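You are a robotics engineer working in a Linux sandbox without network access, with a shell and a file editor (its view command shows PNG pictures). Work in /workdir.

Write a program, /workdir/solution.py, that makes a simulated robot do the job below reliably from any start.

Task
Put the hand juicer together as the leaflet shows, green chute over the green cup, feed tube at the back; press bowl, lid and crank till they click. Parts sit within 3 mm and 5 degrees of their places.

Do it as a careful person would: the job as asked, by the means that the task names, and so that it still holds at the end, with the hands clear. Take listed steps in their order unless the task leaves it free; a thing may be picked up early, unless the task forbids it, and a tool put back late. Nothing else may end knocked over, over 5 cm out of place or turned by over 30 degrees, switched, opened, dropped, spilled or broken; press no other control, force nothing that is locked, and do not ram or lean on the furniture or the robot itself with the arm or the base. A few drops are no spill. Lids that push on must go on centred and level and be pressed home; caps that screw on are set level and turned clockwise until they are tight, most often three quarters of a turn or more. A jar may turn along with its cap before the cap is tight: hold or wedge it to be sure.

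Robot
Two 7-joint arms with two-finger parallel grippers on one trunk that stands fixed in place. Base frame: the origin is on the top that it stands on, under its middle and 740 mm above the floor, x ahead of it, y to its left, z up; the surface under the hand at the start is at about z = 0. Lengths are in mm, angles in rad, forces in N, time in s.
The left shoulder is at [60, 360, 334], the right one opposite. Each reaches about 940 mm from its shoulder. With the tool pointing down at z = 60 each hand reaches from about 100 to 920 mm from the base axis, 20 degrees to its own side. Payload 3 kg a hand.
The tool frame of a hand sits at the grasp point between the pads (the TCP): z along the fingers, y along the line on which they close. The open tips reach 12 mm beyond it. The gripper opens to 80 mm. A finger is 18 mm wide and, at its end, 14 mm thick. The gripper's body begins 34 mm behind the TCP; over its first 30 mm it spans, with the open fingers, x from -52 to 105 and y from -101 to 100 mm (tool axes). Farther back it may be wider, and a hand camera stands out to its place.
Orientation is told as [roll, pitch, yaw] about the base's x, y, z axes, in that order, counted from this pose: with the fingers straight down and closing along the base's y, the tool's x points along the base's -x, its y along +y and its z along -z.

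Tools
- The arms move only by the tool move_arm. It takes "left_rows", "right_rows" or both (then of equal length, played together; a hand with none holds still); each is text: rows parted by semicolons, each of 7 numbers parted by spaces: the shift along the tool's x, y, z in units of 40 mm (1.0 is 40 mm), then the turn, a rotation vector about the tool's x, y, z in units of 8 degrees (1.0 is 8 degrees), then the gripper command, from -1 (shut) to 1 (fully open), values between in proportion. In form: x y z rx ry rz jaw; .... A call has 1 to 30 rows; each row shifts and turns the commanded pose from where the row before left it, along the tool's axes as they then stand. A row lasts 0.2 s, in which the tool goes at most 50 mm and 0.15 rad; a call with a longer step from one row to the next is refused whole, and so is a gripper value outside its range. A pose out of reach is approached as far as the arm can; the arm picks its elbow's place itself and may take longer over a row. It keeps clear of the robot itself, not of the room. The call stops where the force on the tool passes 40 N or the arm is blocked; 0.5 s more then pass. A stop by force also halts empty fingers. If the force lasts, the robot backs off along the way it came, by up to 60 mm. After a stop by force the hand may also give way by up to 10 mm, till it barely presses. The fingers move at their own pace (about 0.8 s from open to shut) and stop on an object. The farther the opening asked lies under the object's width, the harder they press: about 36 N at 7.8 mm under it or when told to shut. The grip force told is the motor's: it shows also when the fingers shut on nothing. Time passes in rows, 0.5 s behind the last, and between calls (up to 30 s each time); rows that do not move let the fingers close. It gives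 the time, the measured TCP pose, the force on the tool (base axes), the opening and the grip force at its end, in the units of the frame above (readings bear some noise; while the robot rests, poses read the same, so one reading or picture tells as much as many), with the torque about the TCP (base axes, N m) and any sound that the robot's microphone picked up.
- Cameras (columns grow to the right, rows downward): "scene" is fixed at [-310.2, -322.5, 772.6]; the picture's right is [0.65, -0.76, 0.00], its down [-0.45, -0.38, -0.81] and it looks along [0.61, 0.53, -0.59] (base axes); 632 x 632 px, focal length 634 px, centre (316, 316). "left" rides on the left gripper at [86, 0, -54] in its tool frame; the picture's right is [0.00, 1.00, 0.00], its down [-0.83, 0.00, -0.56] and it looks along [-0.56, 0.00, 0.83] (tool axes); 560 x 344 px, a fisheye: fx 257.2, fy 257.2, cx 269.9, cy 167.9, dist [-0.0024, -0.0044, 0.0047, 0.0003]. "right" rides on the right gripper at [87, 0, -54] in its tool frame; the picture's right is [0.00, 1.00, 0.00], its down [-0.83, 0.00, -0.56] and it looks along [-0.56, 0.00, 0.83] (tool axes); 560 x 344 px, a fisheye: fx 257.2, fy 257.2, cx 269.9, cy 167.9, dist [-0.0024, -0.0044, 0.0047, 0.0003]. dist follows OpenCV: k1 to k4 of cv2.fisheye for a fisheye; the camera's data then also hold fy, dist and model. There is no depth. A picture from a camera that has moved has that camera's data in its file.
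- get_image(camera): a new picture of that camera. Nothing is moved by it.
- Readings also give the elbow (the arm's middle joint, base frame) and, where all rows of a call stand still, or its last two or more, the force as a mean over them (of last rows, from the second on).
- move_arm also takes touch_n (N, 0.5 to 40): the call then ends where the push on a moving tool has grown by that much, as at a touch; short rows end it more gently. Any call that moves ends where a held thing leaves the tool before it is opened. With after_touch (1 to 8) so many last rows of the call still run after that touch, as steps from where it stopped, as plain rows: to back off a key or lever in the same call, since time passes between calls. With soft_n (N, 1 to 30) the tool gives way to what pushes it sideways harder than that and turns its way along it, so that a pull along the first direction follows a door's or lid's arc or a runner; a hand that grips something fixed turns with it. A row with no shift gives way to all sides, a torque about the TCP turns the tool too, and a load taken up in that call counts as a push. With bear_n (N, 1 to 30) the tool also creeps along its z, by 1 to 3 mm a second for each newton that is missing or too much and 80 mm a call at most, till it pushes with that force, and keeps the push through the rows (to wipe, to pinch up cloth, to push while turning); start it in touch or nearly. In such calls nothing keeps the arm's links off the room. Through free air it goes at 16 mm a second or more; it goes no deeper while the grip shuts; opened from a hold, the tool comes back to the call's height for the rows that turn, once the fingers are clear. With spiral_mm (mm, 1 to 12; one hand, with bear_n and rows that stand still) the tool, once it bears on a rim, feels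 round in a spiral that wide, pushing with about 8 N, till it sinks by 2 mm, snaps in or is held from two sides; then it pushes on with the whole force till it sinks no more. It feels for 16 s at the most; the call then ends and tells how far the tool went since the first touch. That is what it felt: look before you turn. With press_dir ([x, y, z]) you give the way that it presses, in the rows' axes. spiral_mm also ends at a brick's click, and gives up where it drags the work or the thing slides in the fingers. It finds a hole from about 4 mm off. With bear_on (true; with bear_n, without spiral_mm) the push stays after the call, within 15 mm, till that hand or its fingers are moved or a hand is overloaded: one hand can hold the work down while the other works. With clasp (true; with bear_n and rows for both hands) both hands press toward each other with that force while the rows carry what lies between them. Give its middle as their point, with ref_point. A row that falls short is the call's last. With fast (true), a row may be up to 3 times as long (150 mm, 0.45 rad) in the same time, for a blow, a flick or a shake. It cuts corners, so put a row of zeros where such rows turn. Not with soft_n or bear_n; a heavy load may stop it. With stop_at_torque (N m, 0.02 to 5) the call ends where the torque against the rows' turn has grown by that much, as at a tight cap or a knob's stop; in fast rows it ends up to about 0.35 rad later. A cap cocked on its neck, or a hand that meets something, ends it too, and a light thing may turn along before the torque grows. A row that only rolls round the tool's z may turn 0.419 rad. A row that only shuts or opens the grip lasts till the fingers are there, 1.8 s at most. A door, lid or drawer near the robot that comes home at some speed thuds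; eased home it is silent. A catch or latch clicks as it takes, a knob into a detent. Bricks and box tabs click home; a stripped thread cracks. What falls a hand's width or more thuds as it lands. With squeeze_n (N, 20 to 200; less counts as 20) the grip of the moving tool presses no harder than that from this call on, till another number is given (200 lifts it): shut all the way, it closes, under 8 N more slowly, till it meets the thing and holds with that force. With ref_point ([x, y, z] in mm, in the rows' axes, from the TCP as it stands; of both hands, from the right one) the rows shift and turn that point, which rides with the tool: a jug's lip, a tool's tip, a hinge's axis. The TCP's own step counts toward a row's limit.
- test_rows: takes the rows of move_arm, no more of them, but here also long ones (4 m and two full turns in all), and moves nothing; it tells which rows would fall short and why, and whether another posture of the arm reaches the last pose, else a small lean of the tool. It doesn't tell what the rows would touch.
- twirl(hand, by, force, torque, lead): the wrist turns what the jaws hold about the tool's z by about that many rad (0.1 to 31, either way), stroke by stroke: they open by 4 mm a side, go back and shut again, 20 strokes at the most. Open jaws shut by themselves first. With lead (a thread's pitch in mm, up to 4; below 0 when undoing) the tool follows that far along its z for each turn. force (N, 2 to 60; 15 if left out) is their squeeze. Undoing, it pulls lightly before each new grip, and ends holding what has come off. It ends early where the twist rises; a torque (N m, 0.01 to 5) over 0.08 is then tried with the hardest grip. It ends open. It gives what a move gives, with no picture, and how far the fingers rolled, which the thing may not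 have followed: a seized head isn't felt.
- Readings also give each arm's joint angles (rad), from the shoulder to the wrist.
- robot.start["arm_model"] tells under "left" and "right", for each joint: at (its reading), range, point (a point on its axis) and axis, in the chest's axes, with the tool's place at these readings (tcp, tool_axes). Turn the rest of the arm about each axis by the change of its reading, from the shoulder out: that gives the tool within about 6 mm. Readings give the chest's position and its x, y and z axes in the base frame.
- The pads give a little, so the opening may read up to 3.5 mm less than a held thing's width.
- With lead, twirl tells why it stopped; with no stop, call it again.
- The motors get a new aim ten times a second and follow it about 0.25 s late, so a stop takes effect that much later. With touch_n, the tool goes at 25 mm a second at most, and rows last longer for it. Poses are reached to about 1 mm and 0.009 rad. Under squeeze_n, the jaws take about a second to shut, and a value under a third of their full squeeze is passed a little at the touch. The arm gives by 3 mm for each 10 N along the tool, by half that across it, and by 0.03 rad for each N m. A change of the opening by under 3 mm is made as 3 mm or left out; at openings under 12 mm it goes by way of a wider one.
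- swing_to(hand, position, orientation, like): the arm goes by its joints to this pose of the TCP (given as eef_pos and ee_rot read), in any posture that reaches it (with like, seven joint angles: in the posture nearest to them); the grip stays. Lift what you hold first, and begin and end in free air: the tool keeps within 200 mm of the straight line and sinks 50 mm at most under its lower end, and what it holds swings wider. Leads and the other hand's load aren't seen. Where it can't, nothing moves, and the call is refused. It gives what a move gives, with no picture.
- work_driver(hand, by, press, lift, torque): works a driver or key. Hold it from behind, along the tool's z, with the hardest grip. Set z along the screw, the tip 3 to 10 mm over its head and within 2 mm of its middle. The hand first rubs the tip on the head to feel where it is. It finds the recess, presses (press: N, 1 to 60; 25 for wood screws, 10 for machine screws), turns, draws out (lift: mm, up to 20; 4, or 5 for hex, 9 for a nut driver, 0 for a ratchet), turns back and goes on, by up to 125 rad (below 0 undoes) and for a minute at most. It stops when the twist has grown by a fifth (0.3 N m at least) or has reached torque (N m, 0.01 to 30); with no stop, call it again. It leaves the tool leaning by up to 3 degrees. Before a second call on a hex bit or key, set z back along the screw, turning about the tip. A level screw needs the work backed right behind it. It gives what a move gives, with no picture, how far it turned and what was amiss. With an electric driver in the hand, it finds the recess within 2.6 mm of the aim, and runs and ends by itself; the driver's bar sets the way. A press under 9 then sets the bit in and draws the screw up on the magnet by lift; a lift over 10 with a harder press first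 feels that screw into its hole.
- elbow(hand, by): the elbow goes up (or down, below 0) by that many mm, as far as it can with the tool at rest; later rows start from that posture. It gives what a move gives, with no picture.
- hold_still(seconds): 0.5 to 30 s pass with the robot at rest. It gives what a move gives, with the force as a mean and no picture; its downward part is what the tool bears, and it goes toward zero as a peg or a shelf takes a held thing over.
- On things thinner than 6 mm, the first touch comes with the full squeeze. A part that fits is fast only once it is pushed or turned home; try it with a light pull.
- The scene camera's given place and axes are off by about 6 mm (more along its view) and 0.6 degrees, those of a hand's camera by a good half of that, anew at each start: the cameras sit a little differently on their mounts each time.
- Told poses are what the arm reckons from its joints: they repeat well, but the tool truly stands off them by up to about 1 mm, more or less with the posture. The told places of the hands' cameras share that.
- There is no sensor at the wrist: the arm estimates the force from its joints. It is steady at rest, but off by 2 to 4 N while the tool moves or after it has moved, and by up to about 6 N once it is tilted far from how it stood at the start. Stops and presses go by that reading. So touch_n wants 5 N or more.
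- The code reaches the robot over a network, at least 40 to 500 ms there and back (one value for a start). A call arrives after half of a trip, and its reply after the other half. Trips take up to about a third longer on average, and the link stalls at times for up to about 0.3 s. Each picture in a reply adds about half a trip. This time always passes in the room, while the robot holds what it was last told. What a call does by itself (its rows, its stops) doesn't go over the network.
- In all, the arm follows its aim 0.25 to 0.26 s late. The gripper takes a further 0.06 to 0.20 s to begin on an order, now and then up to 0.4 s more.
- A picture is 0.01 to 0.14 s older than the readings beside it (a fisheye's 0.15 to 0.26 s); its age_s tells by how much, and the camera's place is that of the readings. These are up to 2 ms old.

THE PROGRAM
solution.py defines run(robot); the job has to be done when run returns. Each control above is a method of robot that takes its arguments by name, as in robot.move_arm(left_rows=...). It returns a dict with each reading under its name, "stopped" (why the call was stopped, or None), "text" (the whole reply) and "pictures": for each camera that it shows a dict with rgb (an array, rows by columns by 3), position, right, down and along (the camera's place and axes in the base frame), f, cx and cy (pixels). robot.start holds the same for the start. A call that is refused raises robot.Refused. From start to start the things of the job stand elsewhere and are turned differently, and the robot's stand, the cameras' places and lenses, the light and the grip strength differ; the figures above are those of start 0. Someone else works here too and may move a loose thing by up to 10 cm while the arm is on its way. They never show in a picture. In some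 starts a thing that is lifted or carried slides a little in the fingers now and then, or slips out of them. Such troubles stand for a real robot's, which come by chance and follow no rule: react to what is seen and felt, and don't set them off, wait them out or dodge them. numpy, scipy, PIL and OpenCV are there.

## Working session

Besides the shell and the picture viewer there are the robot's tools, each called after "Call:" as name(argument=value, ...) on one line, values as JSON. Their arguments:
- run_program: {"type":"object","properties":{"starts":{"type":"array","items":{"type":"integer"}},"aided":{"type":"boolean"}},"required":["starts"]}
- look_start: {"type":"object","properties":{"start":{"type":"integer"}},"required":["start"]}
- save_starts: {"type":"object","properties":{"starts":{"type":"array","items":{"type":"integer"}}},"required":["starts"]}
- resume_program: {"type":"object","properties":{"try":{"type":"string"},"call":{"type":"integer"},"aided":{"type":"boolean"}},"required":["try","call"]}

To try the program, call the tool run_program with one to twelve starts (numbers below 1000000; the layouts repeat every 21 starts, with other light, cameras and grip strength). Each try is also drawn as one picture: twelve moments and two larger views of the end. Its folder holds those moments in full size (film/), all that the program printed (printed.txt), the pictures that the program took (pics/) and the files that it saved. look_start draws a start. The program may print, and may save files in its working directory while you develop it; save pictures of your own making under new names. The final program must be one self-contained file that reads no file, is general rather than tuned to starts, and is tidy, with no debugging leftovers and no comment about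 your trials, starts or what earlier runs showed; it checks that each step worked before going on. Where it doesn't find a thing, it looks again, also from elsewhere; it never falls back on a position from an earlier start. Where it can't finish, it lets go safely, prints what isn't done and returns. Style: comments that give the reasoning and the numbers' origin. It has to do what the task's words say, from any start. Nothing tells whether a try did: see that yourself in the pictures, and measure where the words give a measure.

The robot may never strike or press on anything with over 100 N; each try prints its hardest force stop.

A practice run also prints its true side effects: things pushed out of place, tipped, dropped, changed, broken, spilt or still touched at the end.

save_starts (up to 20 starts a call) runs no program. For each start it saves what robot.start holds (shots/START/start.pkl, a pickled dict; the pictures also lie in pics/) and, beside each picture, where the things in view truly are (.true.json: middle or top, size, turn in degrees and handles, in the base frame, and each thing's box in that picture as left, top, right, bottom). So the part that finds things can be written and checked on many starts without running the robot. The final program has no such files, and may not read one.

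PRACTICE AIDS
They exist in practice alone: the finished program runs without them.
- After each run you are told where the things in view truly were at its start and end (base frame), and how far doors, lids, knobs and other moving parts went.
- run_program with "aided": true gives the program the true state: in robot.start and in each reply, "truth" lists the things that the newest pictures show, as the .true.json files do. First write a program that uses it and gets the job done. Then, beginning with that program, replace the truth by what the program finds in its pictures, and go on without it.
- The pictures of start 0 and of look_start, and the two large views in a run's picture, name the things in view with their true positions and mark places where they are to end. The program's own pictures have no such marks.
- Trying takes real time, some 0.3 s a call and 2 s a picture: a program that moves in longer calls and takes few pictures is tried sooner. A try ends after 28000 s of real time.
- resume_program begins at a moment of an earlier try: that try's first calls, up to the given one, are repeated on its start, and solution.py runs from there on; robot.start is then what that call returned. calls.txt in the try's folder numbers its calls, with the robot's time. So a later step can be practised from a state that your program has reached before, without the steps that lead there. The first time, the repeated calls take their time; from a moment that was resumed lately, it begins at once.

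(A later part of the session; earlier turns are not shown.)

```bash
cd /workdir && cat src/f_arm.py src/g_room.py src/h_plan.py
```

```text
# ---------------------------------------------------------------------------------------------
# Arms

# move_arm's units, and steps a little under its limits of 50 mm and 0.15 rad a row.
ROW_MM, ROW_RAD = 40.0, np.radians(8)
STEP_MM, STEP_RAD = 45.0, 0.14
FULLY_OPEN = 80.0
# The gripper's body and the last joint, in the tool's frame. The points lie too close for the auger's pin to pass.
BODY = np.float32(Shape(*BODY_BOXES, Tube("hand", 48, -290, -105)).cloud(11))
# The forearm, in a frame at the wrist with x toward the elbow. Along z, the wrist's axis, it
# stands far out toward the robot's middle.
FOREARM = np.float32(Shape(Tube("hand", 53, -56, 130), Box("hand", (0, 150), (-45, 45), (45, 125)),
                           Tube("hand", 60, 110, 250, frame=pose(turn=(0, np.pi / 2, 0)))).cloud(13))


class Kinematics:
    """An arm's joints, to tell comfortable tool poses from strained ones for many poses at once."""

    # Elbow up, forearm sloping down, fingers straight down.
    PLAIN = np.array([0, 0.2, 0, 2.2, 0, 1.15, 0])

    def __init__(self, model, chest):
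        self.at, self.axes = np.array(model["at"]), unit(np.array(model["axis"]))
        self.points = apply(chest, model["point"])
        self.low, self.high = np.array(model["range"]).T
        self.tool = chest @ pose(model["tcp"], Rotation.from_matrix(np.transpose(model["tool_axes"])).as_rotvec())
        self.shoulder = self.points[0]

    def chain(self, angles):
        """For each set of joint angles: the tool's pose, and a point and the direction of each axis."""
        frames = np.tile(np.eye(4), (len(angles), 1, 1))
        points, axes = [], []
        for point, axis, turns in zip(self.points, self.axes, (angles - self.at).T):
            points.append(frames[:, :3, :3] @ point + frames[:, :3, 3])
            axes.append(frames[:, :3, :3] @ axis)
            steps = np.tile(np.eye(4), (len(angles), 1, 1))
            steps[:, :3, :3] = Rotation.from_rotvec(turns[:, None] * axis).as_matrix()
            steps[:, :3, 3] = point - steps[:, :3, :3] @ point
            frames = frames @ steps
        return frames @ self.tool, np.stack(points, 1), np.stack(axes, 1)

    def hull(self, angles):
        """For each set of joint angles: points on the arm from the fingers' roots to near the elbow."""
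        tools, points, axes = self.chain(angles)
        # The left arm is the right one's mirror image.
        mirror = np.sign(self.shoulder[1])
        x, z = mirror * axes[:, 4], -mirror * axes[:, 5]
        forearms = FOREARM @ np.float32(np.stack([x, np.cross(z, x), z], 1)) + np.float32(points[:, None, 5])
        return np.hstack([np.float32(apply(tools, BODY)), forearms])

    def distance(self, point):
        return length((point - self.shoulder)[:2])

    def bearing(self, tools):
        return np.arctan2(tools[..., 1, 3] - self.shoulder[1], tools[..., 0, 3] - self.shoulder[0])

    def solve(self, tools):
        """Joint angles for the poses, with the elbow as upright as may be, and how strained each
        posture is (infinite where there is none)."""
        angles = np.tile(self.PLAIN, (len(tools), 1))
        up_first, up_last = np.sign(self.chain(angles[:1])[2][0, [0, 6], 2])
        angles[:, 0] = up_first * self.bearing(tools)
        roll = up_last * (np.arctan2(-tools[:, 0, 1], tools[:, 1, 1]) - self.bearing(tools))
        middle = (self.low[6] + self.high[6]) / 2
        angles[:, 6] = middle + wrap(roll - middle)
        for _ in range(20):
            now, points, axes = self.chain(angles)
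            # 300 mm weigh as much as a rad.
            jacobian = np.concatenate([np.cross(axes, now[:, None, :3, 3] - points) / 300, axes], 2)
            error = np.hstack([(tools - now)[:, :3, 3] / 300, rotvec(tools @ inverse(now))])
            beyond = angles - np.clip(angles, self.low + 0.1, self.high - 0.1)
            springs = 0.3 * (beyond != 0) + 2e-4 * (np.arange(7) == 2)
            slack = np.where(beyond != 0, beyond, angles)
            normal = jacobian @ jacobian.transpose(0, 2, 1) + (springs + 2e-3)[..., None] * np.eye(7)
            step = np.linalg.solve(normal, jacobian @ error[..., None] - (springs * slack)[..., None])[..., 0]
            angles += step / np.maximum(1, np.abs(step).max(1, keepdims=True) / 0.4)
        margins = np.hstack([angles - self.low, self.high - angles])
        strain = 4 * np.exp(-margins / 0.12).sum(1) + angles[:, 2] ** 2 + 0.15 * angles[:, 4] ** 2
        return angles, np.where((length(error) < 0.004) & (margins.min(1) > 0.07), strain, np.inf)

    def swing(self, start, goal):
        """Poses between two others as the joints would pass them: round the arm's own foot, and the
        way round that the wrist can take."""
        first, last = self.solve(np.array([start, goal]))[0]
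        count = int(np.abs(last - first).max() / 0.045) + 2
        return np.array([start, *self.chain(np.linspace(first, last, count))[0][1:-1], goal])


def rows_between(start, way, step_mm, step_rad):
    """The shifts and turns, in the tool's axes, that lead from a pose straight through the given ones."""
    rows = []
    for goal in way:
        shift, turn = goal[:3, 3] - start[:3, 3], rotvec(inverse(start) @ goal)
        count = int(max(1, np.ceil(length(shift) / step_mm), np.ceil(length(turn) / step_rad)))
        for done in range(count):
            axes = (start @ pose(turn=turn * done / count))[:3, :3]
            rows.append([*(shift @ axes / count / ROW_MM), *(turn / count / ROW_RAD)])
        start = goal
    return rows


class Arm:
    def __init__(self, robot, side, readings):
        """readings is the dict of the latest readings, which both arms keep up to date."""
        self.robot, self.side, self.readings = robot, side, readings
        chest = pose(readings["chest position"], Rotation.from_matrix(np.transpose(readings["chest axes"])).as_rotvec())
        self.kinematics = Kinematics(readings["arm_model"][side], chest)
        self.mount = Mount()
        # Rows count from the commanded pose, which the robot doesn't tell: it is kept track of here.
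        self.aim = self.tool
        self.opening = FULLY_OPEN
        self.clicked = False
        # Poses at which something went wrong, so that they and their like are shunned.
        self.snags = []

    def read(self, name):
        return np.array(self.readings[f"{self.side}_{name}"])

    @property
    def tool(self):
        return pose(self.read("eef_pos"), Rotation.from_euler("xyz", self.read("ee_rot")).as_rotvec()) @ FINGERS_DOWN

    @property
    def width(self):
        return float(self.read("width"))

    def text(self, rows):
        jaw = self.opening / FULLY_OPEN * 2 - 1
        return {f"{self.side}_rows": ";".join(" ".join(f"{value:.5f}" for value in [*row, jaw]) for row in rows)}

    def note(self, reply):
        self.readings.update(reply)
        self.clicked |= any(word in reply.get("heard", "") for word in ("snap", "click"))
        return reply

    def play(self, rows, **options):
        """Runs rows in as many calls as it takes. Returns whether all of them ran to their end."""
        for first in range(0, len(rows), 30):
            reply = self.note(self.robot.move_arm(**self.text(rows[first:first + 30]), **options))
            if reply["stopped"] or any("out of reach" in key for key in reply):
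                # The robot then takes the place where it is for the commanded one.
                self.aim = self.tool
                return False
        return True

    def move(self, *way, step=STEP_MM, **options):
        """Goes straight from pose to pose. Returns whether it got to the last one."""
        if not self.play(rows_between(self.aim, way, step, STEP_RAD), **options):
            return False
        gap = inverse(way[-1]) @ self.tool
        self.aim = way[-1] if length(gap[:3, 3]) < 2.5 and length(rotvec(gap)) < 0.015 else self.tool
        return length(gap[:3, 3]) < 6

    def grip(self, opening, **options):
        self.opening = opening
        self.play([[0] * 6], **options)

    def reaches(self, way):
        """Asks the robot whether it can follow the poses; it also knows about its mast and other arm."""
        try:
            reply = self.robot.test_rows(**self.text(rows_between(self.aim, way, np.inf, np.inf)))
        except self.robot.Refused:
            return False
        return not any("fall short" in key for key in reply)

    def look(self):
        # A picture is up to 0.26 s old, so the arm has to have been at rest for that long.
        self.play([[0] * 6])
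        view = View(self.robot.get_image(camera=self.side)["pictures"][self.side], self.mount, self.width)
        self.mount.learn(self.tool, view.told)
        # The joints' friction holds the tool some 0.7 mm off its aim; from here on rows make up for that.
        self.aim = view.tool
        return view

    def station(self, bearing, radius, height, pitch=0.0):
        """A tool pose told from the arm's foot, with the hand's camera looking outward."""
        return tool_at(self.kinematics.shoulder * (1, 1, 0) + radius * heading(bearing) + height * UP, bearing, pitch)


# ---------------------------------------------------------------------------------------------
# The room

# The wall behind the leaflets is too bare to be matched in pictures; it stands this far ahead.
BACK_WALL = 745.0
# The heights of the leaflets, which are the tallest things on the bench, of the auger, which is the
# tallest loose part, and of the draining board.
TALLEST, TALLEST_PART, BOARD = 270.0, 95.0, 11.0


def depth_points(first, second):
    """Points on everything that two views, one beside the other, both show within 560 mm."""
    eye, across = first.camera[:3, 3], second.camera[:3, 3] - first.camera[:3, 3]
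    along = unit(np.cross(across, first.camera[:3, 1]))
    axes = np.array([unit(across), np.cross(along, unit(across)), along])
    focal, columns, rows = 240, np.arange(-470, 370), np.arange(-190, 190)
    rays = np.dstack([*np.meshgrid(columns / focal, rows / focal), np.ones((len(rows), len(columns)))]) @ axes
    pixels = [view.project(view.camera[:3, 3] + rays) for view in (first, second)]
    matcher = cv2.StereoSGBM_create(0, 112, 5, 600, 3600, 1, 31, 12, 150, 1, cv2.STEREO_SGBM_MODE_HH)
    shifts = matcher.compute(*(np.uint8(sample(view.smooth, at)) for view, at in zip((first, second), pixels))) / 16
    points = eye + rays * (focal * length(across) / np.maximum(shifts, 1))[..., None]
    sound = (length(points - eye) < 560) & first.frames(pixels[0], 6)
    for view in (first, second):
        sound[sound] = ~view.behind_hand(points[sound], 5)
    return points[ndimage.binary_erosion(sound, iterations=2)]


def disc(radius):
    return cv2.getStructuringElement(cv2.MORPH_ELLIPSE, (2 * radius + 1, 2 * radius + 1))


class Room:
    """A map of heights over the bench: the juicer's parts from their shapes, all else from stereo pictures."""

    CELL, CORNER, SIZE = 2.0, np.array([-200, -620]), (520, 820)
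    # mm by which the map is widened. The first is for the fingers, the second for the rest of the arm;
    # coming within the others only counts against a pose.
    MARGINS = (2, 4, 10, 20)

    def __init__(self, feet):
        self.feet = feet
        self.things = {}
        self.clouds = {name: shape.cloud(2.5) for name, shape in SHAPES.items()}
        self.places = lattice(*(self.CORNER[k] + self.CELL * (np.arange(self.SIZE[k]) + 0.5) for k in (0, 1)), [0])
        self.places = self.places.reshape(*self.SIZE, 3)
        # Till it has been seen, all of the bench counts as taken.
        self.fixed = np.full(self.SIZE, TALLEST, np.float32)
        self.bare = np.zeros(self.SIZE, bool)

    def cells(self, points):
        return tuple(np.clip((points[..., k] - self.CORNER[k]) / self.CELL, 0, self.SIZE[k] - 1).astype(int) for k in (0, 1))

    def tops(self, points, blank=0.0):
        """The highest of the points in each cell."""
        heights = np.full(self.SIZE, blank, np.float32)
        np.maximum.at(heights, self.cells(points), points[:, 2])
        return heights

    def footprint(self, names, margin):
        """The cells within margin of some things."""
        covered = np.zeros(self.SIZE, np.uint8)
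        for name in names:
            covered[self.cells(apply(self.things[name], self.clouds[name]))] = 1
        return cv2.dilate(np.uint8(ndimage.binary_fill_holes(cv2.dilate(covered, disc(1)))), disc(int(margin / self.CELL))) > 0

    def warmth(self, view):
        """log(red / blue) of each cell as a view shows it."""
        pixels = view.project(self.places + BOARD * UP)
        return np.where(view.frames(pixels, 10), sample(view.tones[..., 1] - view.tones[..., 2], pixels), np.nan)

    def learn(self, views):
        """Maps all but the juicer's parts and the arms from views that come in pairs."""
        clouds = [depth_points(*pair) for pair in zip(views[::2], views[1::2])]
        maps = np.sort([cv2.dilate(self.tops(cloud[cloud[:, 2] < 330], -1000), disc(2)) for cloud in clouds], 0)
        # A false match makes a speck in mid air, which no second pair bears out.
        heights = np.where(maps[-2] > -1000, maps[-2], maps[-1])
        unseen = heights == -1000
        # Matching smears a thing over its surroundings, the lower the farther out.
        heights[self.footprint(self.things, 12) | self.footprint(self.things, 32) & (heights < 42)] = 0
        for foot in self.feet:
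            heights[length(self.places - foot) < 140] = 0
        # What is hidden is taken to be like its surroundings, and behind a leaflet as tall as its top.
        heights = heights[tuple(ndimage.distance_transform_edt(heights == -1000, return_indices=True)[1])]
        behind = np.maximum.accumulate((heights > 100) & (self.places[..., 0] > 500))
        heights = np.maximum(heights, np.maximum.accumulate(behind * np.where(unseen, TALLEST, heights)))
        # Matching errs by up to 20 mm on bare wood, and by up to 45 mm in specks of a few square cm.
        patches, count = ndimage.label(heights > 24)
        is_speck = (np.bincount(patches.ravel()) < 60) & (ndimage.maximum(heights, patches, range(count + 1)) < 45)
        # It also blunts thin tops by about 10 mm.
        self.fixed = np.where((patches > 0) & ~is_speck[patches], heights + 10, 0).astype(np.float32)
        # Flat things are told by their colour instead, counted from that of the wood round the stand:
        # the grey mats are bluer by about 0.45, the draining board by 0.9.
        warmth = np.array([self.warmth(view) for view in views])
        warmth -= np.nanmedian(warmth[:, length(self.places - self.things["stand"][:3, 3]) < 300])
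        self.fixed = np.maximum(self.fixed, np.float32(BOARD) * ((warmth < -0.65).sum(0) > 3))
        self.bare = ndimage.binary_closing((np.abs(warmth) < 0.22).sum(0) > 2, iterations=2)

    def heights(self, without=None, things=None):
        clouds = [apply(frame, self.clouds[name]) for name, frame in (things or self.things).items() if name != without]
        return np.maximum(self.fixed, self.tops(np.vstack([*clouds, np.empty((0, 3))])))

    def open_places(self, name, count):
        """Places on the bare table, well apart, with the most room for a thing and for the hand round it."""
        free = self.bare & (self.heights(without=name) == 0) & (self.places[..., 0] > 120)
        for foot in self.feet:
            free &= length(self.places - foot) > 230
        room = ndimage.distance_transform_edt(free) * self.CELL
        places, room = self.places[room > SHAPES[name].reach + 5], room[room > SHAPES[name].reach + 5]
        merits = np.minimum(room, 110) - 0.15 * length(places - self.things["stand"][:3, 3])
        return distinct(shifted(np.tile(np.eye(4), (len(places), 1, 1)), places), merits, (0, 0, 0), count, 90)[:, :3, 3]

    def widened(self, heights):
        return [cv2.dilate(heights, disc(int(margin / self.CELL))) for margin in self.MARGINS]

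    def depth(self, tops, points):
        """By how much each set of points has to rise to lie above a map."""
        return np.maximum(tops[self.cells(points)] - points[..., 2], 0).max(-1)

    def crowding(self, maps, fingers, body):
        """For many sets of points on the fingers and on the rest of the arm: how cramped they are,
        and infinity where they can't come straight down to their place."""
        points = np.concatenate([fingers, body], 1)
        cells, heights = self.cells(points), points[..., 2]
        is_body = np.arange(points.shape[1]) >= fingers.shape[1]
        below = [widened[cells] for widened in maps]
        # The robot keeps the hand this far from its arms' feet, waists and shoulders, and from its mast.
        girth = np.interp(heights, (130, 150, 220, 260), (98, 72, 72, 100))
        gaps = np.min([length(points[..., :2] - foot[:2]) - girth for foot in self.feet]
                      + [length(points[..., :2]) - 35, BACK_WALL - points[..., 0]], 0)
        blocked = (heights < np.where(is_body, below[1] + 3, below[0])) | (gaps < 0)
        cost = 0
        for margin, tops in zip(self.MARGINS[1:], below[1:]):
            close = (tops > 0) & (heights < tops + margin / 2) | (gaps < margin) | is_body & (heights < margin)
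            cost = cost + np.sqrt(close.sum(1)) * 0.5 / margin
        return np.where(blocked.any(1), np.inf, cost)


# ---------------------------------------------------------------------------------------------
# Grasps

FINGERTIPS = 12.0
# The fingers clear a part by half of this on each side as they come and go.
PLAY = 16.0
# The hand looks at a part from these heights above its grasp.
HIGH_LOOK, LOW_LOOK = 90.0, 40.0


@cache
def finger_points(opening):
    return Shape(*finger_boxes(opening)).cloud(4)


class Grip:
    """A way to hold a part: across width, at a point of its frame that may lie wall mm beside the given one.

    reach is how far the fingertips go past that point. yaws and pitches turn the tool within the part's
    frame, after the turn of roll about its x. gap is how far above its seat the part may be let go, and
    cost what speaks against this grip where another would do."""

    def __init__(self, width, point, reach=9.0, wall=0.0, gap=2.0, cost=0.0, roll=0.0,
                 yaws=spread(0, 2 * np.pi, 0.262)[1:], pitches=(0, 0.3, -0.3, 0.55, -0.55, 0.8, -0.8, 1.05, -1.05)):
        self.width, self.gap, self.cost = width, gap, cost
        self.opening = min(width + PLAY, FULLY_OPEN)
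        # The wide parts are thin-walled or of rubber, and get the lightest grip; the others get all of it.
        self.squeeze = 20 if width > 40 else 200
        families = [(pitch, side) for pitch in pitches for side in {wall, -wall}]
        # Where little room is left under the point, a leaning tool meets it with its pads' lowest corner.
        spots = [(-6 * np.clip(pitch / 0.45, -1, 1) * (reach < 5), 0, FINGERTIPS - reach) for pitch, _ in families]
        # In the tool's frame: the gripped point, with z along the gripped cylinder and y across the jaws.
        self.pivots = [pose(spot) @ inverse(tool_at((0, 0, 0), 0, pitch)) for (pitch, _), spot in zip(families, spots)]
        self.tools = np.array([[pose(point, (roll, 0, 0)) @ yawed(yaw) @ pose((0, side, 0)) @ inverse(pivot)
                                for yaw in yaws] for (_, side), pivot in zip(families, self.pivots)])

    def holds(self, width):
        """Whether the jaws have the part at this opening. The pads give by up to 3.5 mm."""
        return max(self.width - 5, 1) < width < self.width + 2.5


ACROSS, ALONG, ALL_ROUND = (0, np.pi), (np.pi / 2, -np.pi / 2), spread(-2.4, 2.4, 0.15)
# Held by its very rim, a cup leaves the hand more room above the column.
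CUP_GRIPS = [Grip(53.5, (0, 0, 44)), Grip(53.8, (0, 0, 48), reach=3.7, cost=1)]
GRIPS = {
    "stand": [Grip(22, (0, 0, 91), reach=6)],
    "clear cup": CUP_GRIPS,
    "green cup": CUP_GRIPS,
    "sieve": [Grip(57, (0, 0, 13.5), reach=3.7)],
    # The fingertips come down on the column, or on the strainer's rim, before these two are home.
    "ring": [Grip(47, (0, 0, 1.9), reach=3.7, gap=4.5)],
    "washer": [Grip(27.5, (0, 0, 2.2), reach=3.7, gap=8)],
    # These two are too wide for the jaws and are pinched by their walls.
    "bowl": [Grip(3.3, (0, 0, 38), wall=40.5)],
    "cage": [Grip(3.3, (0, 0, 48), reach=3.7, wall=36)],
    "strainer": [Grip(57.5, (0, 0, 58), reach=3.7)],
    "auger": [Grip(8, (0, 0, 85))],
    "lid": [Grip(37, (0, TUBE_OFFSET, 46))],
    "pusher": [Grip(36, (0, 0, 24.5), reach=3.7)],
    # By its knob: the hand's pitch about the crank's arm then sets a lying crank upright. The grips on
    # its hub and its arm serve to pull it into the open first.
    "crank": [Grip(22, (KNOB_REACH, 0, 49), reach=6.5, yaws=ALONG, pitches=ALL_ROUND),
              Grip(14.6, (0, 0, 10), reach=5.5, yaws=ALONG, pitches=ALL_ROUND),
              *[Grip(5.2, (38, 0, 26.6), reach=6.5, roll=roll, yaws=ACROSS) for roll in ALONG]],
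}
# Presses are planned like grasps: the fingertips come down on the bowl's rim, on the lid to both sides
# of its middle, and, shut, on the crank's hub.
PRESSES = {name: Grip(opening - PLAY, (0, 0, top + 3), reach=0, pitches=(0, 0.3, -0.3))
           for name, opening, top in (("bowl", 72, 46.3), ("lid", 50, 31.9), ("crank", 0, 30.9))}


def above_table(tools, opening):
    """Tool poses raised, by 5 mm at the most, till the fingertips clear the table."""
    lowest = apply(tools, lattice((-9, 9), np.array([-1, 1]) * (opening / 2 + 14), [FINGERTIPS]))[..., 2].min(-1)
    return shifted(tools, np.clip(1.2 - lowest, 0, 5)[..., None] * UP)


def effort(room, maps, arm, tools, opening):
    """How awkward it is for an arm to come down to each of many poses."""
    flat = tools.reshape(-1, 4, 4)
    lean = tilt_of(flat @ FINGERS_DOWN)
    # The right arm waits ahead of its own foot, where the left one can't come close.
    near_other = np.maximum(-60 - flat[:, 1, 3], 0) / 100 * (arm.side == "left")
    # A camera that looks out level can't judge how far off things are.
    low_camera = 8 * np.maximum(np.arccos(-flat[:, 2, :3] @ unit(np.array([-0.56, 0, 0.83]))) - 1.15, 0)
    costs = np.where(lean < 1.5, lean * (0.6 + lean) + near_other + low_camera, np.inf)
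    usable = np.flatnonzero(np.isfinite(costs))
    for height in (HIGH_LOOK, 0):
        if not len(usable):
            return costs.reshape(tools.shape[:-2])
        angles, strain = arm.kinematics.solve(shifted(flat[usable], height * UP))
        costs[usable] += strain / 2
        usable, angles = usable[np.isfinite(strain)], angles[np.isfinite(strain)]
    costs[usable] += room.crowding(maps, apply(flat[usable], finger_points(opening)), arm.kinematics.hull(angles))
    for snag in arm.snags:
        apart = np.hypot(length((flat - snag)[:, :3, 3]) / 40, length(rotvec(inverse(snag) @ flat)) / 0.5)
        costs += 3 * np.exp(-apart ** 2)
    return costs.reshape(tools.shape[:-2])


class Spot:
    """A pose of a part, and how awkward each grasp is there for each arm: to take the part or, with
    leaving, to let it go. things stands in for the room's, if they will lie elsewhere by then."""

    def __init__(self, room, arms, name, frame, leaving=False, grips=None, things=None):
        self.name, self.frame, self.leaving = name, frame, leaving
        self.is_seat = self.is_held = False
        heights, cloud = room.heights(name, things), apply(frame, room.clouds[name])
        self.maps = room.widened(heights if leaving else np.maximum(heights, room.tops(cloud)))
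        # How high above its place the part has to start, to be clear of what it goes onto or into.
        self.entry = room.depth(self.maps[1], cloud)
        self.costs = {(arm, grip): effort(room, self.maps, arm, self.tools(grip), grip.opening)
                      for arm in arms for grip in grips or GRIPS[name]}

    @property
    def cost(self):
        return min(costs.min() for costs in self.costs.values())

    def tools(self, grip):
        return shifted(above_table(self.frame @ grip.tools, grip.opening), self.leaving * grip.gap * UP)


class Carry:
    """The best way to carry a part from one spot to another. A round part may be turned on its way."""

    def __init__(self, start, goal, busy_arm=None):
        self.name, self.spots, self.cost = start.name, (start, goal), np.inf
        for arm, grip in (key for key in start.costs if key in goal.costs):
            # A change of arms takes time, so it has to be worth something.
            extra = grip.cost + 0.4 * (arm is not busy_arm)
            totals = start.costs[arm, grip][:, :, None] + goal.costs[arm, grip][:, None] + extra
            if self.name in CORES:
                totals = np.where(np.eye(totals.shape[1], dtype=bool), totals, np.inf)
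            if totals.min() < self.cost:
                family, first, second = np.unravel_index(totals.argmin(), totals.shape)
                self.cost, self.arm, self.grip, self.picks = totals.min(), arm, grip, [(family, first), (family, second)]

    def holding(self):
        """The start as it is once the part has been taken: only this grasp is left."""
        spot = copy.copy(self.spots[0])
        costs = np.full(self.grip.tools.shape[:2], np.inf)
        costs[self.picks[0]] = 0
        spot.costs, spot.is_held = {(self.arm, self.grip): costs}, True
        return spot
```

```bash
cd /workdir && sed -n 1,270p src/i_job.py
```

```text
# ---------------------------------------------------------------------------------------------
# The job

# Where each arm waits, and from where it looks over the bench: bearing, radius, height and pitch.
# The right arm has a wall at its side, so it waits straight ahead.
PARKING = {"left": (1.9, 450, 460), "right": (-0.1, 400, 460)}
LOOKOUTS = {"left": [(0.85, 400, 320, 0.7), (0.15, 450, 320, 0.5), (-0.45, 450, 320, 0.6), (-1.0, 400, 320, 0.7)],
            "right": [(0.35, 430, 320, 0.55), (0.7, 620, 320, 0.45), (1.15, 620, 320, 0.6), (0.95, 400, 320, 0.7)]}
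BENCH = lattice(spread(-20, 660, 4), spread(-330, 770, 4), [0])
# Things that can't be mistaken come first, since the place of each one is barred to the rest.
SEARCH_ORDER = ["stand", "lid", "bowl", "cage", "strainer", "auger", "green cup", "pusher", "ring", "washer",
                "crank", "clear cup", "sieve"]
# True sightings have a merit of 0.2 and more from the lookouts, and of 0.35 and more from close by.
LEAST_MERIT, SURE_MERIT = 0.15, 0.3
# A shape that is truly there scores 0.5 and more; clutter gives up to 0.35.
SURE_SCORE = 0.42
# Someone else may move a thing by up to 100 mm.
MOVED = 130.0
# A carry that costs more than this is cramped or strained enough to be worth a regrasp.
AWKWARD = 6.0
# The force reading is off by up to 4 N on the move.
TOUCH = 6.0
# Where a part that doesn't go in is tried next. The tightest fit, the crank's, catches from 1.5 mm off.
FEELING = np.vstack([np.zeros((2, 3)), 2.2 * heading(np.arange(6) * np.pi / 3),
                     3.8 * heading((np.arange(6) + 0.5) * np.pi / 3)])
ATTEMPTS = 8


class Setback(Exception):
    """A step went wrong, and has to be planned anew."""


class Job:
    def __init__(self, robot):
        readings = dict(robot.start)
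        self.arms = [Arm(robot, side, readings) for side in HANDS]
        self.room = Room([arm.kinematics.shoulder * (1, 1, 0) for arm in self.arms])
        self.things = self.room.things
        # The poses, in the stand's frame, of the parts that are on it.
        self.seated = {}
        # Things that aren't where they were last seen, and things that have been looked for in vain alarm.
        self.lost, self.trusted = set(), set()
        self.busy = None

    # -- Getting about ----------------------------------------------------------------------------

    def route(self, arm, goal, load=None):
        """Poses that lead up and round to above a goal. load is a held part's name and pose in the hand."""
        carried = finger_points(arm.opening)
        if load:
            carried = np.vstack([carried, apply(load[1], self.room.clouds[load[0]][::4])])
        # Things may have been moved, so the hand stays above all loose parts, and widely above the juicer.
        tops = np.maximum(self.room.widened(self.room.heights(without=load and load[0]))[-1], TALLEST_PART) + 12
        if "stand" in self.things:
            around = length(self.room.places - self.things["stand"][:3, 3]) < MOVED
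            tops[around] = np.maximum(tops[around], tops[self.room.cells(self.things["stand"][:3, 3])])

        def rise(tools):
            hull = arm.kinematics.hull(arm.kinematics.solve(tools)[0])
            return self.room.depth(tops, np.hstack([apply(tools, carried), hull]))

        ends = np.array([arm.aim, goal])
        way = arm.kinematics.swing(*shifted(ends, rise(ends)[:, None] * UP))
        # The swing's bulge would carry the hand toward the leaflets and the wall.
        way[:, 0, 3] = np.minimum(way[:, 0, 3], max(*ends[:, 0, 3], 460))
        way[:, 2, 3] = ndimage.maximum_filter1d(way[:, 2, 3] + rise(way), 7)
        return [*way[:-1:3], way[-1]]

    def travel(self, arm, goal, load=None):
        """Goes to a goal or, with a load, to above it."""
        if not arm.move(*self.route(arm, goal, load), *[goal][bool(load):]):
            arm.snags.append(goal)
            raise Setback(f"the {arm.side} arm didn't get to {np.round(goal[:3, 3])}")

    def use(self, arm):
        """Parks the other arm, so that this one has the bench to itself."""
        if self.busy not in (None, arm):
            self.travel(self.busy, self.busy.station(*PARKING[self.busy.side]))
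        self.busy = arm

    # -- Finding the parts ------------------------------------------------------------------------

    def survey(self):
        """Pairs of views of the whole bench."""
        views = []
        for arm in self.arms:
            self.use(arm)
            arm.opening = FULLY_OPEN
            own = []
            for lookout in LOOKOUTS[arm.side]:
                # The pair is 56 mm apart, which gives depths to about 6 mm.
                self.travel(arm, arm.station(*lookout) @ pose((0, -28, 0)))
                own.append(arm.look())
                arm.move(arm.aim @ pose((0, 56, 0)))
                own.append(arm.look())
            arm.mount.calibrate(own)
            views += own
        return views

    def look_at(self, point, height):
        """Two views of a point, from about that high above it and to both sides."""
        arm = min(self.arms, key=lambda arm: abs(arm.kinematics.distance(point) - 520) + 130 * (arm is not self.busy))
        self.use(arm)
        arm.opening = FULLY_OPEN
        bearing, distance = arm.kinematics.bearing(pose(point)), arm.kinematics.distance(point)
        # Where the hand can't stand back from the point, it tips its camera toward it instead.
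        radius = np.clip(distance - 40, 380, 720)
        pitch = np.clip(0.3 + (radius + 40 - distance) / (height + 80), 0, 0.9)
        views = []
        for side in (-70, 70):
            arm.move(*self.route(arm, arm.station(bearing + side / radius, radius, point[2] + height, pitch)))
            views.append(arm.look())
        return views

    def middle(self, name):
        return apply(self.things[name], SHAPES[name].middle)

    def near(self, name, radius):
        return BENCH[length(BENCH[:, :2] - self.middle(name)[:2]) < radius]

    def others(self, *names):
        return [(SHAPES[other], frame) for other, frame in self.things.items() if other not in {*names, *self.lost}]

    def find(self, name, views, places):
        """Looks for a thing at the places, and notes where it is. Returns whether it was found."""
        if name == "stand" and name in self.things:
            return self.locate_juicer(views, places)
        if name == "washer" and "ring" in self.things and name not in self.things:
            # Other kits have white rings too; this one lies on the board with the orange ring.
            places = places[length(places - self.things["ring"][:3, 3]) < 200]
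        taken = self.room.footprint(self.things.keys() - {name, *self.lost}, 6)
        frames = list(candidates(views[::2] if len(views) > 8 else views, name, places[~taken[self.room.cells(places)]]))
        if name in self.things:
            frames.append(self.things[name])
        fits = [sighting(nearest, name, frame, others=self.others(name))
                for frame in frames if (nearest := showing(views, SHAPES[name], frame, 6))]
        best = max(fits, key=lambda fit: fit.merit, default=None)
        if best is None or best.merit < LEAST_MERIT:
            return False
        self.things[name] = best.frame
        return True

    def locate_juicer(self, views, places, hiding=()):
        """Fits the stand with all that is on it: where it was, since it slides a little whenever a part is
        guided onto it, and failing that at the places. Returns whether it was found."""
        members = {"stand": np.eye(4)} | self.seated
        juicer = joined([(SHAPES[name], frame) for name, frame in members.items()])
        yaw = yaw_of(self.things["stand"])

        def fit_near(frame, doubt):
            # The stand looks much the same turned half round, but it won't have been turned so far.
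            level = yawed(yaw + wrap(2 * (yaw_of(frame) - yaw)) / 2, frame[:3, 3] * (1, 1, 0))
            # Its height and tilt are left a little free, to take up the camera's errors.
            return Fit(views, juicer, level, [doubt, doubt, 0.7, 0.003, 0.003, doubt / 130], others=hiding)

        fit = fit_near(self.things["stand"], 2)
        if fit.score < SURE_SCORE + 0.08:
            fits = [fit, *(fit_near(frame, 6) for frame in [self.things["stand"], *candidates(views, "stand", places)])]
            fit = max(fits, key=lambda fit: fit.score * min(fit.shown / 0.4, 1))
        # A glimpse shows that it is still there, but is a poorer measure than the earlier pictures.
        if fit.score > SURE_SCORE and fit.shown > 0.3:
            self.things.update({name: fit.frame @ frame for name, frame in members.items()})
        return fit.score > SURE_SCORE

    def begin(self):
        for arm in self.arms:
            # The hands start close to the back wall, where they have no room to turn.
            x, _, z = arm.aim[:3, 3]
            arm.move(shifted(arm.aim, (min(500 - x, 0), 0, 380 - z)))
        self.busy = self.arms[1]
        views = self.survey()
        for name in SEARCH_ORDER:
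            self.find(name, views, BENCH) or self.comb(name)
        self.room.learn(views)

    def comb(self, name):
        """Looks for a thing all over the bench, from other places than the lookouts."""
        for point in lattice((400, 200), (100, 350, -150, 600), [0]):
            if self.find(name, self.look_at(point, 260), BENCH[length(BENCH - point) < 300]):
                return
        raise Setback(f"the {name} can't be found")

    def recover(self):
        """Finds what is lost: from close by if that does, else from farther off."""
        for name in sorted(self.lost, key=SEARCH_ORDER.index):
            last = self.middle(name)
            if not self.find(name, self.look_at(last * (1, 1, 0), 260), self.near(name, 1.3 * MOVED)):
                self.find(name, self.survey(), BENCH) or self.comb(name)
            self.lost.remove(name)
            if length(self.middle(name) - last) < 6:
                self.trusted.add(name)

    def confirm(self, name, views, doubt):
        """Makes sure that a thing lies where it is thought to, and refines that pose."""
        fit = sighting(views, name, self.things[name], doubt, self.others(name))
        if fit.merit < SURE_MERIT:
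            if not self.find(name, views, self.near(name, MOVED)):
                self.lost.add(name)
                raise Setback(f"the {name} isn't where it was")
            if length(self.middle(name) - apply(fit.frame, SHAPES[name].middle)) > 5:
                raise Setback(f"the {name} has moved")
        self.things[name] = fit.frame

    def mind_neighbours(self, name, view):
        """Makes sure that the things round about are still there: else one may be in the hand's way."""
        for other in SEARCH_ORDER[1:]:
            if other in {name, *self.seated, *self.trusted} or length(self.middle(other) - view.tool[:3, 3]) > 280:
                continue
            if view.shows(apply(self.things[other], SHAPES[other].points[::8]), self.others(other)).mean() > 0.9:
                if sighting([view], other, self.things[other], 3, self.others(other)).merit < LEAST_MERIT:
                    self.lost.add(other)
                    raise Setback(f"the {other} isn't where it was")

    # -- Planning ---------------------------------------------------------------------------------

    def seat(self, name, stand=None):
        """Where a part comes to rest on the juicer."""
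        return (self.things["stand"] if stand is None else stand) @ pose(SEATS[name] + PROUD.get(name, 0) * UP)

    def by_then(self, name, stand=None):
        """Where the things will be when a part's turn has come."""
        earlier = {other: self.seat(other, stand) for other in itertools.takewhile(name.__ne__, SEATS)}
        return self.things | earlier | ({} if stand is None else {"stand": stand})

    def spot(self, name, frame, **options):
        return Spot(self.room, self.arms, name, frame, **options)

    def seat_spot(self, name, stand=None):
        # The crank's other grips would leave a finger under its arm.
        spot = self.spot(name, self.seat(name, stand), leaving=True, things=self.by_then(name, stand),
                         grips=GRIPS[name][:1] if name == "crank" else None)
        spot.is_seat = True
        return spot

    def plan(self, start, goal):
        """The best carry that the robot agrees it can reach, or None."""
        for _ in range(25):
            carry = Carry(start, goal, self.busy)
            if carry.cost == np.inf:
                break
            self.use(carry.arm)
            for spot, pick in zip(carry.spots, carry.picks):
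                tool = spot.tools(carry.grip)[pick]
                way = carry.arm.kinematics.swing(carry.arm.aim, shifted(tool, HIGH_LOOK * UP))
                way[:, 2, 3] = np.maximum(way[:, 2, 3], way[-1, 2, 3])
                if not (spot.is_held or carry.arm.reaches([*way[:-1:8], way[-1], tool])):
                    spot.costs[carry.arm, carry.grip][pick] = np.inf
                    break
            else:
                return carry
        return None

    def set_aside(self, name, limit=np.inf):
        """Moves a part into the open, to where it can be taken in a way that suits its seat, if both
        carries together cost less than limit. Returns whether it did."""
        start, seat = self.spot(name, self.things[name]), self.seat_spot(name)
        choices = []
        for place in self.room.open_places(name, 4) if start.cost + seat.cost < limit else ():
            for frame in restings(name, place):
                onward = Carry(self.spot(name, frame, things=self.by_then(name)), seat).cost
                if onward < limit:
                    stop = self.spot(name, frame, leaving=True)
                    choices.append((Carry(start, stop).cost + onward, stop))
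            if any(cost < AWKWARD + 1 for cost, _ in choices):
                break
        for cost, stop in sorted(choices, key=lambda choice: choice[0])[:4]:
            if cost < limit and (carry := self.plan(start, stop)):
                self.carry_out(carry)
                self.confirm(name, [carry.arm.look()], 4)
                return True
```

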